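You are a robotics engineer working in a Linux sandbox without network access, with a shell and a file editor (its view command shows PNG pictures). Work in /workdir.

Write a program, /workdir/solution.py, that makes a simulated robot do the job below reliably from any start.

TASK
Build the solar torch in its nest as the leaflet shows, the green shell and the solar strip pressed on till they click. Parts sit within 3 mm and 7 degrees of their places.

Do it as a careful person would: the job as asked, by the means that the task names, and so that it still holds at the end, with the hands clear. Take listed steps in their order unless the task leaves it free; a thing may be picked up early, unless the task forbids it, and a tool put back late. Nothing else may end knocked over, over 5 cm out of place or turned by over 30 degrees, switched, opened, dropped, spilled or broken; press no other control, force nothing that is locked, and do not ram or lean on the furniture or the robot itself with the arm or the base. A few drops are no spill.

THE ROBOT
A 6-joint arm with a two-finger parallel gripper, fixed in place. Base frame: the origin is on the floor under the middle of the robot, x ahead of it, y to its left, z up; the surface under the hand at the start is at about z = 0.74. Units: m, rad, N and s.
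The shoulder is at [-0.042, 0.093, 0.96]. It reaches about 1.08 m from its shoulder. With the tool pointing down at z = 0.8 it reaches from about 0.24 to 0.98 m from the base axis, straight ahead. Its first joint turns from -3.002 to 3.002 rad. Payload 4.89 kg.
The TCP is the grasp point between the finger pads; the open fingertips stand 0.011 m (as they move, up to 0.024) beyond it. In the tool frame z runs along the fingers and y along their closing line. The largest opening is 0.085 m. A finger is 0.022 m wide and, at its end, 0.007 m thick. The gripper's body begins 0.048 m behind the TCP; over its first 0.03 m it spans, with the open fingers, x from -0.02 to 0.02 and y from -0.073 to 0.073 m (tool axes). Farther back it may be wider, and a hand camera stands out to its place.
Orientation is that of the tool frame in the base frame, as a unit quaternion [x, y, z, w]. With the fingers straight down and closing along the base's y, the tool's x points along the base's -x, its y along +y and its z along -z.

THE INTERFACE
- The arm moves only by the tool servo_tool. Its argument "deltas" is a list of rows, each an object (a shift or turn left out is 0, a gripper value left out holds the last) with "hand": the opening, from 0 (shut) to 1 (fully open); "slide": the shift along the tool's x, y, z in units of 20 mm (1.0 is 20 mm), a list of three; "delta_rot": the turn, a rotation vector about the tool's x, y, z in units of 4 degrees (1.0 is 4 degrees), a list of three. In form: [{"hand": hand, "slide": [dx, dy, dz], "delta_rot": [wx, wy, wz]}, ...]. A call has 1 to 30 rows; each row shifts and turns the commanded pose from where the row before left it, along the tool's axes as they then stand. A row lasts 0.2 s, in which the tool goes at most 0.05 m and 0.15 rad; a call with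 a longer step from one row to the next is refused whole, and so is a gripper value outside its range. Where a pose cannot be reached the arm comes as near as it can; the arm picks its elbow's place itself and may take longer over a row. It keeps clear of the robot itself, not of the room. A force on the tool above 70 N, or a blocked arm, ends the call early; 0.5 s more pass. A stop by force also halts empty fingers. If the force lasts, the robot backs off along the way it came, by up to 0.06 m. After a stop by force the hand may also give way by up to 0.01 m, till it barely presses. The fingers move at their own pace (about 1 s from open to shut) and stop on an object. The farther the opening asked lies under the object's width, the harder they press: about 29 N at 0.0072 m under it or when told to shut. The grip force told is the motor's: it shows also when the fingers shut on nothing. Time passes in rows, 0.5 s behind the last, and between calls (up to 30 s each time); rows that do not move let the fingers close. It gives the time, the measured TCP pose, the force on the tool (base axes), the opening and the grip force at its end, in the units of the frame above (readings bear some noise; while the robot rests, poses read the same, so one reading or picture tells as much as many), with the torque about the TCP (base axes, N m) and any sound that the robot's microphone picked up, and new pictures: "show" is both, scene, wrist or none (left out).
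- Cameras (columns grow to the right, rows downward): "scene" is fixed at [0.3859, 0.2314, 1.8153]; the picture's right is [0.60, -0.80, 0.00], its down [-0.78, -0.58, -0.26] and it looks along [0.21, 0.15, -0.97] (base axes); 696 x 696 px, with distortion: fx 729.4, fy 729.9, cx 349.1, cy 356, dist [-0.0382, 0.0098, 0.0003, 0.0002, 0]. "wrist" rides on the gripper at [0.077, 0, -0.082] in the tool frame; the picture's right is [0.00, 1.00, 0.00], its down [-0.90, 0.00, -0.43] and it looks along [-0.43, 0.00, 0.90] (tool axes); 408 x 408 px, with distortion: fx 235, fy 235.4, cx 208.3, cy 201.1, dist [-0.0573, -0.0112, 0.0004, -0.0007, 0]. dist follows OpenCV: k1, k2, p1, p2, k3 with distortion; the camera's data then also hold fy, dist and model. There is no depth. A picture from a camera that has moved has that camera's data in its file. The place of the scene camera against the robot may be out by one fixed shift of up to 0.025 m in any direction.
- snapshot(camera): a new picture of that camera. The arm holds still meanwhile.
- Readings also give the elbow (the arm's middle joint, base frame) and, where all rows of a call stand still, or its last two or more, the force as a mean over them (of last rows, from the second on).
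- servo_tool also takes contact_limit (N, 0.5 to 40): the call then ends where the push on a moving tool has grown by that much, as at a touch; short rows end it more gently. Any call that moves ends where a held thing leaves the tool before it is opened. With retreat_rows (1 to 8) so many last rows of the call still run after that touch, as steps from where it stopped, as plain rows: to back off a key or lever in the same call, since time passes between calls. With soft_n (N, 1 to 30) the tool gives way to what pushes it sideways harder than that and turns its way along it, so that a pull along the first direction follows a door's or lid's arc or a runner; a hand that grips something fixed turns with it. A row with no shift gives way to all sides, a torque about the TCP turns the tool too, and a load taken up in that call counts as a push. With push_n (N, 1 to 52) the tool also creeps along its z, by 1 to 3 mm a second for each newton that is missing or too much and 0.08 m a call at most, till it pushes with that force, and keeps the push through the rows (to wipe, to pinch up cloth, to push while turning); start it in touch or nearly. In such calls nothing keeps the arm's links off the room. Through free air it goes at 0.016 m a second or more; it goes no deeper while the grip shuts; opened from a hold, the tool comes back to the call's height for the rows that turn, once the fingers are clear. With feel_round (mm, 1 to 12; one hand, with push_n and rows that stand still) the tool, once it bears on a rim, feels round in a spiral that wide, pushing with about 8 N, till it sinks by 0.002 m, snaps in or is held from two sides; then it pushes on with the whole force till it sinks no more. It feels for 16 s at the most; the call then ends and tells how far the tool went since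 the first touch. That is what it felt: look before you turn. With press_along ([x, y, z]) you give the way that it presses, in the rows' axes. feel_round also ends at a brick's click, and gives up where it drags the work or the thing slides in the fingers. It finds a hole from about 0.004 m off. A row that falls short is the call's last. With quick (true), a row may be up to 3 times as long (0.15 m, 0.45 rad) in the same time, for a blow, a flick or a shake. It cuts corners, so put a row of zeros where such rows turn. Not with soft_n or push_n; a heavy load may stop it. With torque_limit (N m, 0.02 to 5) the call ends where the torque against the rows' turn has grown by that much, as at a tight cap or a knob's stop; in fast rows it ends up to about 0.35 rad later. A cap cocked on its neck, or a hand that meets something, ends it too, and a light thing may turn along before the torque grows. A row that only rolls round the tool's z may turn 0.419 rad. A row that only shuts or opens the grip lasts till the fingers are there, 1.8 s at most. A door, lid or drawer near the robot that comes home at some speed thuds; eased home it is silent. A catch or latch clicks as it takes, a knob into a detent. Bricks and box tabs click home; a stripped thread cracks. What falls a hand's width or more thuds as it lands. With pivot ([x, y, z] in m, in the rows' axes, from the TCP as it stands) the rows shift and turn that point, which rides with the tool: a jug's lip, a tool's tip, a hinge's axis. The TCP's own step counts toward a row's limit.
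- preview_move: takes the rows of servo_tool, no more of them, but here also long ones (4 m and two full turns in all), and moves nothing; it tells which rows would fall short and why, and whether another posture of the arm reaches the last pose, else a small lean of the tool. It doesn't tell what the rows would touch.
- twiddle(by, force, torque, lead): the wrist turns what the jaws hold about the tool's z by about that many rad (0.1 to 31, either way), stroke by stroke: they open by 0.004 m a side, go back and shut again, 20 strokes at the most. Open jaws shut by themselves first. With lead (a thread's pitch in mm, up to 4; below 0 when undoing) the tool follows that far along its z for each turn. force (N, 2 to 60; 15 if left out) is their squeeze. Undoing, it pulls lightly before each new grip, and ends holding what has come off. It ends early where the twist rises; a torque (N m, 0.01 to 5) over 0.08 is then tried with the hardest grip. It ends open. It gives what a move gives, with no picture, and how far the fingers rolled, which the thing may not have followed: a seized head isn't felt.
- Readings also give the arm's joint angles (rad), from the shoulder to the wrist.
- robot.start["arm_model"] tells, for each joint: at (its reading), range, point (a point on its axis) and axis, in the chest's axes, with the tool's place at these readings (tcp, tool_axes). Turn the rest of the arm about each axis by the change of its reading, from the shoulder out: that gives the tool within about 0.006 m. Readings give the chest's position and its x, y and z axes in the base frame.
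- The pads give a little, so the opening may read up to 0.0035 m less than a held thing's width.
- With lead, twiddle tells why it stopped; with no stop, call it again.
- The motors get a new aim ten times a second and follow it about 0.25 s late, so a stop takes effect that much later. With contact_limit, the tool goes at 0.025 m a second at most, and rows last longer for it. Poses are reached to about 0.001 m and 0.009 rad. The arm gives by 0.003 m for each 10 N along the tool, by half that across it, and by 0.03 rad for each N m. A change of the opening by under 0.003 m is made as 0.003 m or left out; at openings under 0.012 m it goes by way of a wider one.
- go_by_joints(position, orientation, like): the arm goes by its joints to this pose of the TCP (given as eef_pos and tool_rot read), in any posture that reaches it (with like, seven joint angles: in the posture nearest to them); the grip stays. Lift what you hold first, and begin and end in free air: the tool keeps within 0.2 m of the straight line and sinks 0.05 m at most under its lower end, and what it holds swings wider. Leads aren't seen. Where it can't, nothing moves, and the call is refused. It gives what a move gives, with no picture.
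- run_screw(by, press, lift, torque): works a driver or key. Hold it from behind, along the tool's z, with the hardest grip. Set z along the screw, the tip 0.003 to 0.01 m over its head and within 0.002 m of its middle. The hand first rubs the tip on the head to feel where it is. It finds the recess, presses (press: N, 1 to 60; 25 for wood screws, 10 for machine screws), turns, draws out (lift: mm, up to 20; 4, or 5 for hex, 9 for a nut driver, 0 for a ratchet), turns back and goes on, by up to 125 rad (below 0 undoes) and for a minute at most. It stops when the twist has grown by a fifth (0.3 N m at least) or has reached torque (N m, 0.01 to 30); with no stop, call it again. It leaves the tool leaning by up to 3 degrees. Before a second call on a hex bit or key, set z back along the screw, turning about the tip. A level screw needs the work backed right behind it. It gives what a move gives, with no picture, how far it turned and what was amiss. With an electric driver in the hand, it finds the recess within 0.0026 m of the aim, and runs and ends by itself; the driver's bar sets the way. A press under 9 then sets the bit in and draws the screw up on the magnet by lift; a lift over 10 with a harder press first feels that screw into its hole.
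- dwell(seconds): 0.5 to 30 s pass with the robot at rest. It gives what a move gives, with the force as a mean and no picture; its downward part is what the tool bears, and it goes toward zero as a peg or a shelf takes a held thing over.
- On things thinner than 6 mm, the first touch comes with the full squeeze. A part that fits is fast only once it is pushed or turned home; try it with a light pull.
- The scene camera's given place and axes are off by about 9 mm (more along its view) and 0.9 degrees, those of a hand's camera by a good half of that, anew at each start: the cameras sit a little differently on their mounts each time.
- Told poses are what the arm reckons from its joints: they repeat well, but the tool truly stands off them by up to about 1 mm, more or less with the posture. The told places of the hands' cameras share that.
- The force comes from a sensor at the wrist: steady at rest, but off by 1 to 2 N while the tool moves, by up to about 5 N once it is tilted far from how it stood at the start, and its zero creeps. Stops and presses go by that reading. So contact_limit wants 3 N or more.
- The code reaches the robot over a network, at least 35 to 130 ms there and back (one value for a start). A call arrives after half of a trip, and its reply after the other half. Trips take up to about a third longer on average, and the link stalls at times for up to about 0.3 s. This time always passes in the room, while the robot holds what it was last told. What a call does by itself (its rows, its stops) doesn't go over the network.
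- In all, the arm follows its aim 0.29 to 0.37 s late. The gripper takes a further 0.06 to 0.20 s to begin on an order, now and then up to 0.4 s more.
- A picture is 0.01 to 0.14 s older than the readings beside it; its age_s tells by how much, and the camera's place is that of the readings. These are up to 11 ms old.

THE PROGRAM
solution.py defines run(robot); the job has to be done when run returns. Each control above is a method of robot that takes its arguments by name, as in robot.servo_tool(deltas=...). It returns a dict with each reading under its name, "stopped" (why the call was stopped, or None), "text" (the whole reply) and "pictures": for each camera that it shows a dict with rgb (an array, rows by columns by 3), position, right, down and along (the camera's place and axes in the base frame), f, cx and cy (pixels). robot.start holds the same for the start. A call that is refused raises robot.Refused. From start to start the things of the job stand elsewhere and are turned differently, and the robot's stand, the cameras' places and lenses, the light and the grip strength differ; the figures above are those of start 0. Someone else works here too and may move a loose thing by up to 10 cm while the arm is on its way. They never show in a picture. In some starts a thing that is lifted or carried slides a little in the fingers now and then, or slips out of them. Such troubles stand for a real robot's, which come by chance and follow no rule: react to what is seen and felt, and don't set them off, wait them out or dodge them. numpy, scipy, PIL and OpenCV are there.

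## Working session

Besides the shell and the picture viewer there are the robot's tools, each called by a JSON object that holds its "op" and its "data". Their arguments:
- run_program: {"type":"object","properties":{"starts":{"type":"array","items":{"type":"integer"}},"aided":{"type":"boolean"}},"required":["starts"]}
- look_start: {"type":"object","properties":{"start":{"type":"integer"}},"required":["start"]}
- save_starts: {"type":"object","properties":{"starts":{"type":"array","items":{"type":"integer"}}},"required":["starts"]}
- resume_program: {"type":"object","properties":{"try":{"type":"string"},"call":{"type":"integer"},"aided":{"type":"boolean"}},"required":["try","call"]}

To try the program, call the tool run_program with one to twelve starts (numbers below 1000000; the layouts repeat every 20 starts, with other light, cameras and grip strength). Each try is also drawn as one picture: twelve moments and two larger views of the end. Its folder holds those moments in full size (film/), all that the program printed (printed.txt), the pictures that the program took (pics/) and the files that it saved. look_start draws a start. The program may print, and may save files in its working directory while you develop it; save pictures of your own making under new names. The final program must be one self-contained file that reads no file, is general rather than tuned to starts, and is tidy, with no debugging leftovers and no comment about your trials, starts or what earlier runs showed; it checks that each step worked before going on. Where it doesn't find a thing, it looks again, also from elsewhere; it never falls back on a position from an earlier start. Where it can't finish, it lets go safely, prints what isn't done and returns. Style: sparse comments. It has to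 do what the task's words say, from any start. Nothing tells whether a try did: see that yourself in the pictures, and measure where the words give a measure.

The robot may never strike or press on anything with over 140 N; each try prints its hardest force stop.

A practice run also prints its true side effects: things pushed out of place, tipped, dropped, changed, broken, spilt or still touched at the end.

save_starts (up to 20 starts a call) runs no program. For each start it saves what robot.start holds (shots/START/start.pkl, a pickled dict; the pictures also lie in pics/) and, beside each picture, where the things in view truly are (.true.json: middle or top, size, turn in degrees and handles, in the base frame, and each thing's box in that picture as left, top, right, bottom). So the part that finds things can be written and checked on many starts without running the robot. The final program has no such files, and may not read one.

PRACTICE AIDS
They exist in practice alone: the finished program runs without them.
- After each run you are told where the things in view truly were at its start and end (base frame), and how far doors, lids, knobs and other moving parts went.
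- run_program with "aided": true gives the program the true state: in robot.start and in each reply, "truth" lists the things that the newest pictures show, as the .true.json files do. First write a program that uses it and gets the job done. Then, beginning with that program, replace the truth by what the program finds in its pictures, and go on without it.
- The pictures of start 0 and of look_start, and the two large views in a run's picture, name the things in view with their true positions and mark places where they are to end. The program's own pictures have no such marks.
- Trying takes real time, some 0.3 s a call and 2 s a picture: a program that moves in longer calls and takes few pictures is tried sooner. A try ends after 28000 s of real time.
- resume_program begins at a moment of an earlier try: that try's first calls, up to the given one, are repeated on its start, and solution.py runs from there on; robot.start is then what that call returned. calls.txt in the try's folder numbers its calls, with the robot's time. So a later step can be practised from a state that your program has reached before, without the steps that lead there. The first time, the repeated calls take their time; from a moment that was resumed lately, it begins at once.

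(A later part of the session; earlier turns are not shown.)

View /tmp/see.png

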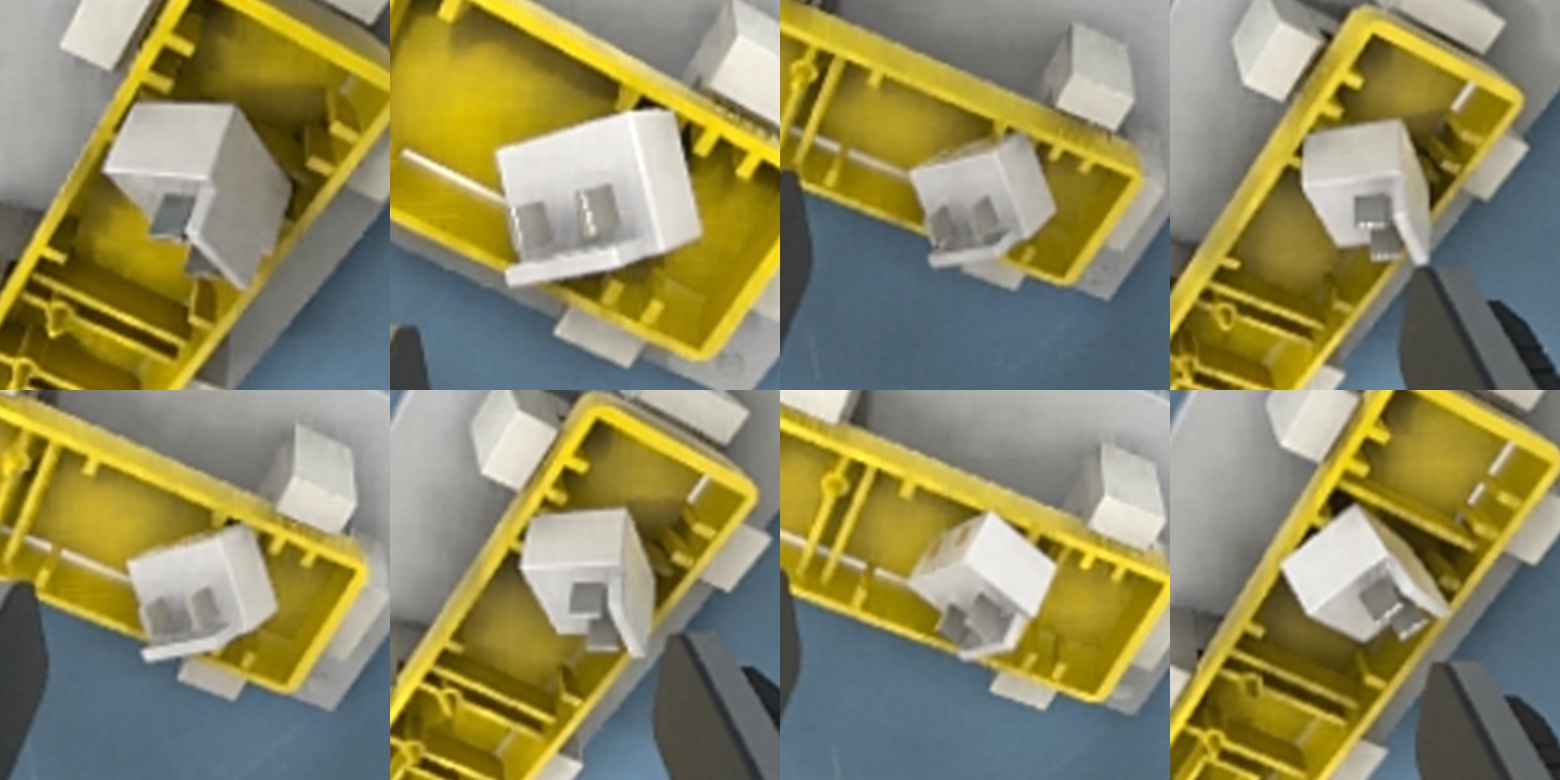

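```bash
cd /workdir && wc -l src/*.py && cat src/g_job.py
```

```text
   73 src/a_geometry.py
  265 src/b_shapes.py
  113 src/c_things.py
  454 src/d_vision.py
  164 src/e_arm.py
  187 src/f_bench.py
  495 src/g_job.py
 1751 total
# ---------------------------------------------------------------- the job

@dataclass
class Grip:
    """The tool's pose on a part that lies at pose, with the part's width and the opening to come with."""

    tool: np.ndarray
    pose: np.ndarray
    width: float
    opening: float

    def at(self, pose):
        return pose @ inv(self.pose) @ self.tool

    def suits(self, gap):
        return 0.5 * self.width < gap < self.width + 6 * MM


class Job(Bench):
    def __init__(self, robot):
        super().__init__(robot)
        self.lower, *_, self.switch, self.cup, self.lens, self.green, self.strip = self.parts
        self.pressed = self.green, self.strip
        self.done, self.trail, self.grip, self.bumps, self.astray = [], [], None, 0, False

    def seat(self, part):
        if part is self.lower:
            return self.nest.pose @ frame(PARTING * Z)
        return (self.green if part is self.strip else self.lower).pose @ frame(np.array(part.seat) * MM)

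    def seated(self, part):
        """Whether the part lies in its place; for those that are pressed on, whether it is ready for that."""
        seat = self.seat(part)
        off = inv(seat) @ part.like(part.pose, seat)
        shift = apply(off, part.model.middle) - part.model.middle
        shift[2] -= np.clip(shift[2], -2.3 * MM * (part is self.strip), 1 * MM)
        note("off seat", part, shift / MM, turn_of(off) / DEG)
        if part in self.pressed:
            return np.linalg.norm(shift * (1, 0.5, 1)) < 2.5 * MM and np.linalg.norm(turn_of(off) * (0.4, 1, 1)) < 4 * DEG
        # The lens would tip a cup further that rides on a rib.
        tilt = 3 if part is self.cup and self.lens not in self.done else 6
        return np.linalg.norm(shift) < 2.2 * MM and np.linalg.norm(turn_of(off)) < tilt * DEG

    def near_seat(self, part, pose=None):
        pose = part.pose if pose is None else pose
        if pose is None:
            return False
        shift, turn = apart(part.like(pose, self.seat(part)), self.seat(part))
        return shift < 6 * MM and turn < 12 * DEG

    def in_nest(self, point):
        return (np.abs(apply(inv(self.nest.pose), point)[:2]) < (0.112, 0.05)).all()

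    def on_rack(self, thing):
        return (np.abs(apply(inv(self.rack.pose), thing.middle)[:2]) < (0.125, 0.035)).all()

    def on_furniture(self, point):
        return any(t.model.distance(apply(inv(t.pose), [(*point[:2], self.top + 0.004)])) < 0 for t in (self.nest, self.rack))

    # ---- looking

    def follow_torch(self, views):
        """The torch shifts a little in the nest, and rocks between two flats."""
        closed = self.green in self.done
        shell, seat, found = self.green if closed else self.lower, self.seat(self.lower), []
        for y, roll in product((-0.8, 0.8), (-3, 3) if closed else (-2.5, 2.5)):
            pose = seat @ frame(y * MM * Y, roll * DEG * X)
            found.append(fit(shell.model, views, pose, self.others(shell, self.lower), (0.5, 0.5, 0.3),
                             (0.02 if closed else 2, 0.1, 0.3), (3, 2, 1.5, 1.5), seat[:3, :3])[::-1])
        quality, pose = best(found)
        if closed:
            # The smooth shell fits nearly as well on the wrong flat, so the fits are blended.
            weights = np.exp([20 * (item[0] - quality) for item in found])
            offsets = [np.r_[(item[1] - seat)[:3, 3], turn_of(item[1] @ inv(seat))] for item in found]
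            pose = moved(seat, *np.split(np.average(offsets, 0, weights), 2))
        note("torch", [f[0] for f in found], (inv(seat) @ pose)[:3, 3] / MM, turn_of(inv(seat) @ pose) / DEG)
        if quality > 0.4:
            shell.pose = self.lower.pose = pose

    def study(self, part, turn=0):
        """Two close pictures of the part; the lens in the torch shows best from the head's side."""
        point, side = part.middle, 1 if roll_of(self.arm.aim) < 0 else -1
        if part is self.lens and self.in_nest(point):
            turn = 0.3 * turn + (yaw_of(self.nest.pose) - bearing(point)) / DEG % 360 - 180
        views = [v for change in (45, -45) for v in self.look(point, turn + side * change, 0.14 + 0.7 * part.model.radius)]
        note("state", "inspect", part)
        self.take_in(part, views)
        return views

    def take_in(self, part, views):
        point = part.middle
        if np.linalg.norm(point - self.rack.middle) < 0.13:
            before = self.rack.pose
            pose, quality = fit(self.rack.model, views, before, self.others(self.rack), (2, 2, 0.05), (0.02, 0.02, 0.5))
            for thing in [p for p in self.others(self.nest) if quality > 0.4 and self.on_rack(p)]:
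                thing.pose = pose @ inv(before) @ thing.pose
        if self.in_nest(point) and self.near_seat(self.lower) and (self.green in self.done or not self.near_seat(self.green)):
            self.follow_torch(views)

    def at_seat(self, part, views):
        seat = part.pose if part is self.lower and self.near_seat(part) else self.seat(part)
        return [polish(part, views, seat @ frame(x * MM * X), self.others(part), hops=0) for x in (-1, 0, 1)]

    def locate(self, part, views):
        """The part's pose near where it was last known; None if it isn't there."""
        others, ground, seat = self.others(part), np.r_[part.middle[:2], self.top], self.seat(part)
        found = self.at_seat(part, views) if self.in_nest(ground) and part is not self.strip else []
        enough = 0.8 if self.astray else 0.5 if part is self.switch else 0.58

        def add(items):
            found.extend(item for item in items if part is self.lower or possible(part, item[1], others, self.top))

        if best(found)[0] < enough and part.foot[2] > self.top + 0.004:
            pose = seat if self.near_seat(part) and part is not self.lower else part.pose
            starts = [slide(part, views, pose, others)[2]] + [pose] * (part is not self.strip)
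            add(polish(part, views, start, others) for start in starts)
        if best(found)[0] < enough and np.linalg.norm((part.middle - seat[:3, 3])[:2]) < 0.03 and part.model.radius < 0.04:
            centre, tilts = frame(part.model.middle), product((0, 5, -5), (0, 20, -20), range(-36, 37, 12))
            tipped = [seat @ centre @ frame((x * MM, 0, 2 * MM), (a * DEG, b * DEG, 0)) @ inv(centre) for x, a, b in tilts]
            add(shortlist(part, views, tipped, others, self.top))
        if best(found)[0] < enough:
            poses = [item[1] for item in search(part, views, ground, 0.05, others, part.ups, 5)]
            add(polish(part, views, pose, others, True) for pose in poses[:3] if not self.on_furniture(apply(pose, part.model.middle)))
        if best(found)[0] < enough and min(t.model.distance(apply(inv(t.pose), [ground]), 0.1) for t in others) < 0.06:
            add(shortlist(part, views, rummage(part, views, ground, 0.045, others), others, self.top))
        note("locate", part, [f[0] for f in found])
        merit, pose = best(found)
        cluttered = self.in_nest(ground) and not self.near_seat(part, pose)
        return settle(part, views, found, others) if merit > (0.56 if cluttered else 0.48) else None

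    def guesses(self, part, known, seen, refuted):
        """Where to look for a part: at the known places, round about them, all over the bench, and in its seat."""
        yield from known
        if seen:
            yield self.find(part, seen, refuted)
        yield self.find(part, self.panorama(), refuted)
        yield self.seat(part)

    def inspect(self, part):
        """Fixes the part's pose from close by; failing that, looks elsewhere and from other sides."""
        known, refuted = [part.pose, *self.trail], []
        for turn in (0, 25, -25, 70, -70):
            seen = []
            for part.pose in (pose for pose in self.guesses(part, known, seen, refuted) if pose is not None):
                views = self.study(part, turn)
                pose = self.locate(part, views) if views else None
                if pose is not None:
                    part.pose, self.astray, self.trail = pose, False, []
                    note("truth", part)
                    return views
                note(">>> not there", part)
                refuted.append(part.foot)
                seen += views
        part.pose = None
        raise Failure(f"the {part.name} was not found")

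    # ---- choosing grips

    def fits(self, part, tool, width):
        """The widest opening with which the hand can come down to that pose, or None."""
        if not (reachable(tool) and reachable(raised(tool, 0.11)) and tool[2, 2] < -0.4 and abs(tool[2, 1]) < 0.4):
            return None
        others = self.others(part, self.lower) if self.near_seat(part) else self.others(part)
        margin = max(1, 2 * self.bumps - 1) * MM
        for opening in (width + 14 * MM, width + 9 * MM, width + 5 * MM):
            stages = (0, width), (0, opening), (0.02, opening)
            clear = all(self.clearance(raised(tool, h), gap, others, -0.5 * MM - margin) > margin for h, gap in stages)
            if clear and self.open_above(tool, opening):
                return opening
        return None

    def direct_grip(self, part, pose):
        """A grip with which the part can go from that pose straight to its seat."""
        seat, found = self.seat(part), []
        obstacles = [thing for thing in self.others(part, self.nest, *self.done) if thing is not self.rack]
        for rank, (x, y, z, turn, width) in enumerate(part.grips):
            width *= MM
            for same, flip in product(part.looks_like(pose), (0, 180)):
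                local = pointing((x * MM, y * MM, z * MM + tip(width)), (turn + flip) * DEG)
                opening = self.fits(part, same @ local, width)
                if opening and reachable(seat @ local) and self.clearance(seat @ local, opening, obstacles) > 2 * MM:
                    rolls = np.array([roll_of(tool) for tool in (self.arm.aim, same @ local, seat @ local)])
                    cost = rank + 0.2 * np.abs(np.diff(rolls)).sum() - 250 * (opening - width) + 20 * (same @ local)[2, 2]
                    # The thin strip is only caught by fingertips that bear on what it lies on.
                    sink = frame((z + 1) * MM * Z * (part is self.strip))
                    found.append((-cost, Grip(same @ local @ sink, same, width, opening)))
        return best(found)[1]

    def room(self, part, point):
        """How far a point of the bench's top is from the other things; none beyond its edges."""
        return self.on_bench(point) * min(t.model.distance(apply(inv(t.pose), [point + 0.005 * Z]), 0.2) for t in self.others(part))

    def free_spot(self, part):
        """A clear place on the bench, near the front of the nest."""
        spots = sorted(product(np.arange(-0.3, 0.31, 0.03), np.arange(-0.26, -0.09, 0.03)), key=lambda s: np.hypot(s[0], s[1] + 0.1))
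        points = [apply(self.nest.pose, (x, y, 0)) for x, y in spots]
        points = [p for p in points if np.linalg.norm((p - SHOULDER)[:2]) > 0.42]
        return max(points, key=lambda point: min(self.room(part, point), part.model.radius + 0.05))

    def can_topple(self, part, tool):
        """Whether a part stood on its end has room to fall after the hand, as that backs away."""
        foot, back = np.r_[tool[:2, 3], self.top], -unit(tool[:3, 2] * (1, 1, 0))
        return self.free(tool @ BACK_OFF, OPEN) and all(self.room(part, foot + k * part.model.radius * back) > 0.04 for k in (1, 1.6, 2.2))

    def any_grips(self, part):
        """Grips from any side, the steep and deep ones first; a skew one turns a part that is free to follow."""
        skews = (0, 15, -15, 30, -30) if part.foot[2] < self.top + 0.004 else (0,)
        ways = product((0, 15, -15, 30, -30, 38, -38, 45, -45), skews, ((9, 0), (5, 0), (2, 0), (2, 4), (2, 9)))
        ways = sorted(ways, key=lambda w: abs(w[0]) / 30 + abs(w[1]) / 10 - w[2][0] / 5 + w[2][1] / 8)
        for (tilt, skew, (depth, aside)), (middle, axis, width), same, sign in product(ways, part.holds, part.looks_like(part.pose), (1, -1)):
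            y = frame(turn=skew * DEG * Z)[:3, :3] @ same[:3, :3] @ axis * sign
            if abs(y[2]) > 0.4 or (aside and abs(tilt) < 30):
                continue
            width = width * MM + abs(np.sin(skew * DEG)) * part.model.radius
            tool = from_axes(apply(same, np.array(middle) * MM), y, unit(y * y[2] - Z)) @ frame(turn=tilt * DEG * Y)
            tool = tool @ frame((aside * MM * np.sign(tool[2, 0]), 0, depth * MM - tip(width)))
            points = apply(inv(tool) @ same, part.model.skin(3 * MM))
            opening = gripper(round(width / MM) + 4).distance(points) > 0 and self.fits(part, tool, width)
            if opening and gripper(round(opening / MM)).distance(points) > 0:
                yield Grip(tool, same, width, opening)

    def detour(self, part):
        """A grip, and a pose to set the part down in from which it can be taken better; or None."""
        spot, grips = self.free_spot(part), list(self.any_grips(part))
        # Set down leaning, a squat part topples onto its base; a long one is stood on its end for that.
        leaning = [part.ups[0] + 0.55 * side for side in (X, -X, Y, -Y) if part.model.high[2] < part.model.radius]
        leaning = [0.3 * Z + X, 0.3 * Z - X] if part.model.radius > 0.04 else leaning
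        ups = [part.ups[0], *leaning, *(up for up in part.ups[1:] if unit(np.array(up)) @ part.pose[2, :3] < 0.9)]
        rests = [[part.resting(up, yaw * DEG, spot) for yaw in range(0, 360, 15)] for up in ups]
        if part.name in RACK_PLACES:
            rests.insert(0, part.looks_like(self.racked(part), True))
        for poses, grip in product(rests, grips):
            steep = [pose for pose in poses if grip.at(pose)[2, 2] < (-0.4 if part.on_end(pose) else -0.62)]
            for pose in sorted(steep, key=lambda p: abs(roll_of(grip.at(p)) - roll_of(grip.tool))):
                if self.fits(part, grip.at(pose), grip.width) and (not part.on_end(pose) or self.can_topple(part, grip.at(pose))):
                    return grip, pose
        return None

    # ---- handling

    def check_hold(self):
        if not self.grip.suits(self.arm.gap):
            raise Trouble("it left the fingers")

    def descend(self, *tools, limit=5):
        """Goes gently down through the poses or to a touch; gives the height left."""
        self.arm.go(*tools, step=0.004, contact_limit=limit)
        return self.arm.pose[2, 3] - tools[-1][2, 3]

    def pick(self, part, grip, views):
        self.travel(raised(grip.tool, 0.035), grip.opening, rest=1, show=True)
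        view, others = self.arm.view(), self.others(part)
        note("state", "hover", part)
        before = min(fit(part.model, [v], grip.pose, others, (1, 1, 0.1), (0.1, 0.1, 1))[1] for v in views)
        now = fit(part.model, [view], grip.pose, others, (1, 1, 0.1), (0.1, 0.1, 1))
        note("hover", part, before, now[1], (inv(grip.pose) @ now[0])[:3, 3] / MM)
        if now[1] < 0.45 * before and not hidden_by(view, others)(part.middle[None])[0]:
            raise Trouble("it has been moved")
        # The corners of tilted fingers meet the bench's top early.
        if self.descend(grip.tool, limit=6) > (2.5 + 3 * np.linalg.norm(grip.tool[:2, 2])) * MM:
            self.bumps += 1
            raise Trouble("something is in the fingers' way")
        slip = (inv(grip.tool) @ self.arm.pose)[:3, 3] * (1, 0, 1)
        self.arm.hand(0)
        if not grip.suits(self.arm.gap):
            self.arm.hand(grip.opening)
            raise Trouble("the fingers did not close on it")
        self.grip, self.held, self.in_hand, part.pose = grip, part, frame(-slip) @ inv(grip.tool) @ grip.pose, None
        note("gripped", part, self.arm.gap / MM, slip / MM, grip.opening / MM)
        self.move(raised(self.arm.aim, 0.025), step=0.013)
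        self.check_hold()

    def look_in_hand(self):
        """Follows a slide of the held part, from the newest picture."""
        view, found = self.arm.view(), []
        note("state", "hand", self.held)
        model, pinch = self.held.model, view.tool @ frame((tip(view.gap) - 0.005) * Z)
        centre = view.tool @ self.in_hand @ frame(model.middle)
        for drop, swing in product((0, 3, 6, 9), (0, 3, -3, 6, -6, 10, -10)):
            pose = raised(pinch @ frame(turn=swing * DEG * Y) @ inv(pinch) @ view.tool @ self.in_hand, -drop * MM)
            pose, quality = fit(model, [view], pose, [], (0.08, 0.03, 2), (0.03, 1, 0.03), axes=view.tool[:3, :3])
            shift, turn = apart(pose @ frame(model.middle), centre)
            found.append((quality - 0.022 * (shift / MM + turn / DEG), inv(view.tool) @ pose))
        note("in hand", self.held, found[0][0], best(found)[0])
        merit, pose = best(found)
        if merit > 0.25:
            note("slid", (pose - self.in_hand)[:3, 3] / MM, turn_of(pose @ inv(self.in_hand)) / DEG)
            self.in_hand = pose

    def put(self, pose, way_in):
        """Lowers the held part to the pose, feeling about where it catches."""
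        part, lead = self.held, way_in.lead * MM
        self.travel(raised(pose, lead + 0.014) @ inv(self.in_hand), rest=1, show=True)
        spots = [(0, 0), (-1.3, 0), (1.3, 0), (0, 1.3), (0, -1.3)]
        if part is self.lens:
            spots = [(x, 0) for x in (0, -0.6, 0.6, -1.2, 1.2)]
        for x, y in spots:
            def tool(height, ahead=0.0):
                shift = apply(flat(height * Z, yaw_of(pose)), ((x + ahead) * MM, y * MM, 0))
                return moved(pose, shift) @ inv(self.in_hand)

            self.check_hold()
            self.look_in_hand()
            note("truth", part)
            lowest = max(pose[2, 3] + way_in.floor * MM - apply(tool(0), tip(self.arm.gap) * Z)[2], -2.5 * MM)
            self.move(tool(max(lead, lowest) + 4 * MM), step=0.01)
            bend = [tool(lowest + h * MM, a * way_in.ahead) for h, a in ((6.5, 0), (5, 1), (1, 1)) if way_in.ahead]
            height = lowest + self.descend(*bend, tool(lowest), limit=8 if part is self.lower else 5)
            enough = max(way_in.slack * MM, lowest + 1.2 * MM)
            note("down", part, (x, y), height / MM, lowest / MM, (inv(tool(0)) @ self.arm.pose)[:3, 3] / MM, bool(self.arm.reply["stopped"]))
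            if enough < height < lead + 3 * MM and way_in.feel:
                self.arm.push(6, feel_round=way_in.feel)
                height = self.arm.pose[2, 3] - tool(0)[2, 3]
                note(">>> felt", part, height / MM, (inv(tool(0)) @ self.arm.pose)[:3, 3] / MM, self.arm.reply["stopped"])
                self.move(raised(self.arm.aim, max(lowest - height, 0)), rest=2)
            self.check_hold()
            if height < enough:
                return self.release(pose)
            self.move(raised(self.arm.aim, max(lead - height, 0) + 0.014), step=0.01, rest=2, show=True)
        raise Trouble("it does not go in")

    def release(self, pose):
        part, self.held = self.held, None
        part.pose = pose
        self.arm.hand(OPEN if part.on_end(pose) else max(self.grip.width, self.arm.gap, 4 * MM) + 9 * MM)
        if part.on_end(pose):
            self.move(self.arm.aim @ BACK_OFF, step=0.01)
        self.move(raised(self.arm.aim, 0.02), step=0.01)

    def drag(self, part):
        """Draws a part that the fingers can't get round into the open, with the shut fingertips on its top."""
        others, skin = self.others(part), apply(raised(part.pose, 2 * MM), part.model.skin(5 * MM))
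        shares = (0, 0.7, -0.7) if part.model.radius > 0.04 else (0,)
        spots = [part.middle + share * part.model.radius * part.pose[:3, 0] for share in shares]
        tops = [spot + Z * (1 - part.model.hits(part.pose, spot + Z, [spot], 0.5 * MM)[0][0]) for spot in spots]

        def room(shift):
            return sum(min(t.model.distance(apply(inv(t.pose), skin + shift / k)) for t in others) * k for k in (1, 2, 5))

        shifts = [0.05 * flat(Z, yaw * DEG)[:3, 0] for yaw in range(0, 360, 30)]
        shifts = sorted((shift for shift in shifts if self.on_bench(part.middle + 3 * shift)), key=room, reverse=True)
        for top, shift, tilt, yaw in product(tops, shifts[:4], (0, 15, -15, 30, -30), range(0, 360, 15)):
            tool = pointing(top, yaw * DEG, tilt * DEG) @ frame((np.sign(tilt) * 8 * MM, 0, -tip(0)))
            poses = raised(tool, 0.11), raised(tool, 0.02), tool, moved(tool, shift / 2), moved(tool, shift)
            if all(reachable(p) and self.clearance(p, 0, others) > 1.5 * MM for p in poses) and self.open_above(tool, 0):
                self.travel(raised(tool, 0.015), 0.0, rest=3)
                self.descend(raised(tool, -0.005), limit=4)
                note("drag", part, shift / MM, tilt, (self.arm.pose - tool)[:3, 3] / MM)
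                self.arm.push(5, moved(self.arm.aim, shift))
                part.pose, self.bumps, self.astray = moved(part.pose, shift), 0, True
                return self.move(raised(self.arm.aim, 0.02), step=0.01)
        raise Trouble("there is no way to take it")

    def shove(self, part, gap=0.04):
        """Slides the strip home under both fingertips if it lies face up on the torch, where they can't get round it."""
        seat = self.seat(part)
        pose = part.like(part.pose, seat)
        off = inv(seat) @ pose
        if off[2, 2] < 0.95 or np.linalg.norm(off[:3, 3] * (0.5, 1, 2)) > 0.018:
            return False
        carry = seat @ frame(-0.7 * MM * np.sign(off[1, 3]) * Y) @ inv(pose)
        tools = [pose @ pointing((part.model.high[2] + tip(gap)) * Z, turn * DEG) for turn in (90, -90)]
        for tool in sorted(tools, key=lambda t: abs(roll_of(t) - roll_of(self.arm.aim))):
            ends = raised(tool, 0.005), raised(carry @ tool, 0.005)
            if all(reachable(p) and self.clearance(p, gap, self.others(part)) > 2 * MM for p in ends) and self.open_above(tool, gap):
                self.travel(raised(tool, 0.012), gap, rest=3)
                self.descend(raised(tool, -0.005), limit=4)
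                note("shove", off[:3, 3] / MM, turn_of(off) / DEG, (self.arm.pose - tool)[:3, 3] / MM)
                self.arm.push(5, carry @ self.arm.aim)
                part.pose, self.astray = seat, True
                self.move(raised(self.arm.aim, 0.02), step=0.01)
                return True
        return False

    def press(self, part):
        """Presses the part on with the shut fingers till it clicks, over one of the torch's flats."""
        keel = apply(inv(self.nest.pose) @ self.lower.pose, (-0.0114, 0, -0.017))
        lean = 3 if keel[1] > 0 else -3
        spot = (0, -lean * MM, 0.039 if part is self.strip else 0.035)
        tools = [self.nest.pose @ frame(keel, lean * DEG * X) @ pointing(spot + tip(0) * Z, flip) for flip in (0, np.pi)]
        tool = min(tools, key=lambda t: abs(roll_of(t) - roll_of(self.arm.aim)) - 9 * reachable(t))
        self.travel(raised(tool, 0.012), 0.0, rest=3)
        self.descend(raised(tool, -0.006), limit=4)
        note("touch", (self.arm.pose - tool)[2, 3] / MM, keel[1] / MM)
        for force in (23, 29, 36):
            if not self.clicked():
                self.arm.push(force)
                note("push", force, (inv(tool) @ self.arm.pose)[:3, 3] / MM, self.arm.sounds)
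        self.move(raised(self.arm.aim, 0.02), step=0.01)
        return self.clicked()

    def clicked(self):
        return any(word in sound for sound in self.arm.sounds for word in ("snap", "click"))

    def let_go(self):
        """Sets down what is still held, and lifts the hand clear."""
        part = self.held
        if part:
            self.arm.hand(0)
            now = self.arm.pose @ self.in_hand
            middle = apply(now, part.model.middle)
            if self.arm.gap > 1.2 * MM:
                spot = self.free_spot(part)
                pose = moved(now, spot - np.r_[middle[:2], apply(now, part.model.points)[:, 2].min()])
                self.travel(raised(pose @ inv(self.in_hand), 0.02))
                self.descend(raised(pose @ inv(self.in_hand), -0.012))
                self.release(pose)
            else:
                self.held, part.pose = None, part.resting(part.ups[0], yaw_of(now), np.r_[middle[:2], self.top])
                # A drop is felt late, so the part may lie anywhere back along its way.
                back = (self.grip.pose - now)[:3, 3] * (1, 1, 0)
                self.trail = [moved(part.pose, d * unit(back)) for d in (0.07, 0.14) if d < np.linalg.norm(back) - 0.03]
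                self.trail.append(self.grip.pose)
        self.arm.go(raised(self.arm.aim, 0.03), step=0.015)

    def step(self, part):
        """Brings the part one step nearer to its place; True once it is there."""
        if part in self.pressed and self.clicked():
            return True
        views = self.inspect(part)
        if self.seated(part):
            if part not in self.pressed or self.press(part):
                return True
            views = self.inspect(part)
        if part is self.strip and self.shove(part):
            return False
        grip = self.direct_grip(part, part.pose)
        if grip:
            self.pick(part, grip, views)
            self.put(self.seat(part), part.way_in)
        elif plan := self.detour(part):
            grip, pose = plan
            note("detour", part, grip.tool[:3, 2], grip.width, pose[2, :3])
            self.pick(part, grip, views)
            self.put(pose, WayIn(10, 4.8 if self.on_furniture(pose[:3, 3]) else 9))
        else:
            self.drag(part)
        return False

    def persist(self, name, action, attempts):
        """Repeats the action till it gives True, and clears the hand after each trouble."""
        troubled = False
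        for _ in range(attempts):
            try:
                if troubled:
                    self.let_go()
                troubled = False
                if action():
                    return
            except Trouble as trouble:
                print(f"{name}: {trouble}")
                troubled = self.astray = True
        raise Failure(f"no success with the {name}")

    def install(self, part):
        self.arm.sounds, self.bumps = [], 0
        self.persist(part.name, lambda: self.step(part), 24)
        self.done.append(part)

    def check_inside(self):
        """Before the torch is closed: a part may have been nudged while a later one went in."""
        views = self.study(self.lower)
        for part in self.parts[1:-3]:
            merit, part.pose = best(self.at_seat(part, views))
            note("check", part, merit)
            if merit < 0.48 or not self.seated(part) or part not in self.done:
                self.done = [other for other in self.done if other is not part]
                self.install(part)
        return True

    def build(self):
        self.persist("survey", self.survey, 3)
        for part in self.parts:
            if part is self.green:
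                self.persist("inner parts", self.check_inside, 2)
            if part is self.strip:
                self.persist("torch", lambda: self.study(self.green), 3)
            self.install(part)

    def withdraw(self):
        self.let_go()
        self.rise()
        return True


def run(robot):
    job = Job(robot)
    for stage in (job.build, lambda: job.persist("retreat", job.withdraw, 3)):
        try:
            stage()
        except Exception as error:
            print(f"Stopped: {error}.")
            note(__import__("traceback").format_exc() if not isinstance(error, Failure) else "")
    left = [part.name for part in job.parts if part not in job.done]
    print("Not fitted: " + ", ".join(left) if left else "The torch is built.")
```

```bash
cd /workdir && cat src/c_things.py && cat dev/t_case.py && cat dev/build_resume.sh && cat dev/build_final.sh
```

```text
# ---------------------------------------------------------------- things

@dataclass
class WayIn:
    """Heights in mm over a part's place: where it can first catch, how high it may come to rest, and how low
    the fingertips may go. Also how far it is felt about where it catches, and swerves towards the head near the end."""

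    lead: float
    slack: float
    floor: float = -99.0
    feel: float = 0.0
    ahead: float = 0.0


@dataclass(eq=False)
class Thing:
    """Lengths in mm.

    ups: the directions that can point up when it lies on a top, the usual one first.
    seat: its place in the torch, from the middle of the plane where the shells meet.
    grips: (x, y, height of the fingertips, turn, width) from above, the best first.
    holds: (middle, closing axis, width) for taking it from any side.
    symmetry: HALF if a half turn about z changes nothing, ROUND if no turn about x does.
    """

    name: str
    model: Model
    ups: tuple = (Z,)
    seat: tuple = None
    way_in: WayIn = None
    grips: tuple = ()
    holds: tuple = ()
    symmetry: int = 0
    pose: np.ndarray = None

    @property
    def middle(self):
        return apply(self.pose, self.model.middle)

    @property
    def foot(self):
        """The point of the top that bears it, under its middle."""
        return np.r_[self.middle[:2], apply(self.pose, self.model.points)[:, 2].min()]

    def on_end(self, pose):
        return self.model.radius > 0.04 and abs(pose[2, 0]) > 0.9

    def resting(self, up, yaw, point):
        """Its pose with that direction up and its middle over a point of the top that bears it."""
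        up = unit(np.array(up, float))
        pose = frame(turn=yaw * Z) @ inv(from_axes((0, 0, 0), unit(np.cross(up, X if abs(up[0]) < 0.8 else -Z)), up))
        pose[:3, 3] = point - apply(pose, self.model.middle) * (1, 1, 0) - (self.model.points @ up).min() * Z
        return pose

    def looks_like(self, pose, all_round=False):
        """The poses that can't be told from this one; of a round thing that lies, those with y level."""
        if self.symmetry == HALF:
            return [pose, pose @ frame(turn=np.pi * Z)]
        if self.symmetry != ROUND:
            return [pose]
        axis = pose[:3, 0]
        sides = [flat(Z, yaw * DEG)[:3, 1] for yaw in range(0, 360, 30)] if abs(axis[2]) > 0.95 else [np.cross(Z, axis)]
        poses = [from_axes(pose[:3, 3], unit(y - axis * (axis @ y)), unit(np.cross(axis, y))) for y in sides]
        return poses + [p @ frame(turn=np.pi * X) for p in poses if all_round]

    def like(self, pose, wanted):
        """Of the poses that look the same, the one nearest to the wanted one."""
        if self.symmetry == ROUND:
            axis = pose[:3, 0] * (-1 if self.model.high[0] < 3 * MM and pose[:3, 0] @ wanted[:3, 0] < 0 else 1)
            y = unit(wanted[:3, 1] - axis * (axis @ wanted[:3, 1]) + np.cross(wanted[:3, 2], axis))
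            return from_axes(pose[:3, 3], y, np.cross(axis, y))
        if self.symmetry == HALF and pose[:3, 0] @ wanted[:3, 0] < 0:
            return pose @ frame(turn=np.pi * Z)
        return pose


HALF, ROUND = 1, 2
PARTING = 39.9 * MM
RACK_PLACES = {"lamp cup": (-27, 0, 30.7), "lens": (-90, 0, 30.5), "solar strip": (75, 0, 18)}


def make_parts():
    """The parts in the leaflet's order."""
    return [
        Thing("lower shell", lower_shell(), [(0.077, 0, 1)], (0, 0, 0), WayIn(14, 5),
              [(x, 0, z, 0, 42) for z in (-14, -9) for x in (-12, -22, -34, -44)],
              [((x, 0, -6), Y, 42) for x in (0, 20, -25, -55)]),
        Thing("pin block", pin_block(), [Z, -X, Y, -Y, X, -Z, (1, 0, -0.78)], (-65.5, 0, -13), WayIn(13, 5.7, 13.7, 3),
              [(0, 0, z, 0, 26) for z in (10.5, 14, 16.5)],
              [((0, 0, 10.5), Y, 26), ((0, 0, 16), X, 14), ((0, 0, 10.4), Z, 21)]),
        Thing("battery", battery(), [Z, Y, -Y, -Z, X, -X], (-32.85, 0, -13), WayIn(13, 5.7, 13.7, 3),
              [(x, 0, z, 0, 26) for z in (10.5, 14, 17) for x in (0, -9, 9)],
              [((0, 0, 11), Y, 26), ((0, 0, 11), X, 45), ((0, 0, 11), Z, 22)]),
        Thing("circuit board", circuit_board(), [Z, (1, 0, -0.5), (-1, 0, -0.5), (0, -1, -0.55), -Z, (0, 1, -0.65)],
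              (6.7, 0, -2.9), WayIn(5.5, 3.4, 3.7, 2), [(0, 0.85, z, 0, 10) for z in (5, 8)],
              [((0, 0.85, 9), Y, 10), ((0, 0.85, 9), X, 15.6), ((0, 0, 1), Y, 26), ((0, 0, 1), X, 27), ((0, 0.85, 6.8), Z, 13.6)]),
        Thing("switch", switch(), [Z, Y, X, -Z], (31.8, 0, -13), WayIn(10, 4.8, 13.7, 3),
              [(0, 0, z, 0, 12) for z in (13, 15.5)],
              [((0, 0, 10), Y, 12), ((0, 0, 10), X, 14), ((0, 0, 10), Z, 20)], HALF),
        Thing("lamp cup", lamp_cup(), [(0.57, 0, 1), -X, X], (60.3, 0, -0.4), WayIn(11, 2.5, 0.9, ahead=1.4),
              [(12.7, 0, z, 0, 45) for z in (-1, 2.5)],
              [((12.7, 0, 0), Y, 45), ((-10.7, 0, 0), Y, 16)], ROUND),
        Thing("lens", Model([(turned((-1.1, 22.4), (1.1, 22.4)), GLASS, PLAIN)]), [X], (78.85, 0, -1.2), WayIn(11, 5, 24.2),
              [(0, 0, z, 90, 2.3) for z in (15.5,)], [((0, 0, 0), Y, 45)], ROUND),
        Thing("green shell", upper_shell(), [Z, (0.077, 0, -1)], (0, 0, 0), WayIn(7, 3.9, -4),
              [(x, 0, z, 0, 42) for z in (1.5, 5) for x in (-10, 8, -26, -42)],
              [((x, 0, 6), Y, 42) for x in (0, 20, -25, -55)]),
        Thing("solar strip", solar_strip(), [Z, -Z, Y], (-11.4, 0, 18.6), WayIn(3.7, 2.9, 0.7),
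              [(x, 0, z, 0, 25) for z in (-1, 0.5, 1.2) for x in (0, -10, 10)],
              [((x, 0, 1.4), Y, 25) for x in (0, 15, 32)], HALF),
    ]


import sys,lib; from lib import *
from t_loc import err
out=[]; lib.note=lambda *a: out.append(a)
for spec in sys.argv[1:]:
    run,s,at=spec.split('/'); L=spy(run,s); st=[x for x in states(run,s) if x['at']==int(at)][-1]; j=job_at(L,st); p=j.by[st['part']]; vs=pics(L,st); pass; j.astray=True
    t0=time.time(); j.take_in(p,vs); pose=j.locate(p,vs); f=out[-1][2]
    if pose is None:
        q=j.find(p,vs,[p.foot]); print(spec,p.name,'none',' '.join('%.2f'%a for a in f),'find',None if q is None else err(L,st,p,q)); continue
    p.pose=pose; e=err(L,st,p,pose); txt='seated' if j.seated(p) else 'direct' if j.direct_grip(p,pose) else 'detour' if j.detour(p) else ''
    if not txt:
        class A(Exception): pass
        def tr(goal,*a,**k): raise A(goal)
        j.travel=tr
        try: j.drag(p)
        except A as a: import traceback; fr=a.__traceback__.tb_next.tb_frame.f_locals; txt='drag %s tilt %s'%(fr['shift']@j.nest.pose[:3,:3]/MM,fr['tilt'])
        except Trouble as a: txt=str(a)
    print(spec,p.name,e[0],'%.0f %.0f'%e[1:],' '.join('%.2f'%a for a in f),txt,'at',np.round(apply(inv(j.nest.pose),p.middle)/MM),'%.0fs'%(time.time()-t0),flush=True)
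#!/bin/bash
cd /workdir; dev/build.sh; cat dev/resume.py >> solution.py; echo "FROM = '$1', $2" >> solution.py
#!/bin/bash
cd /workdir; cat src/[a-z]_*.py | grep -vE '^\s*note\(' > solution.py; python3 -m py_compile solution.py && python3 -m pyflakes solution.py; grep -n 'note(' solution.py; wc -l solution.py
```

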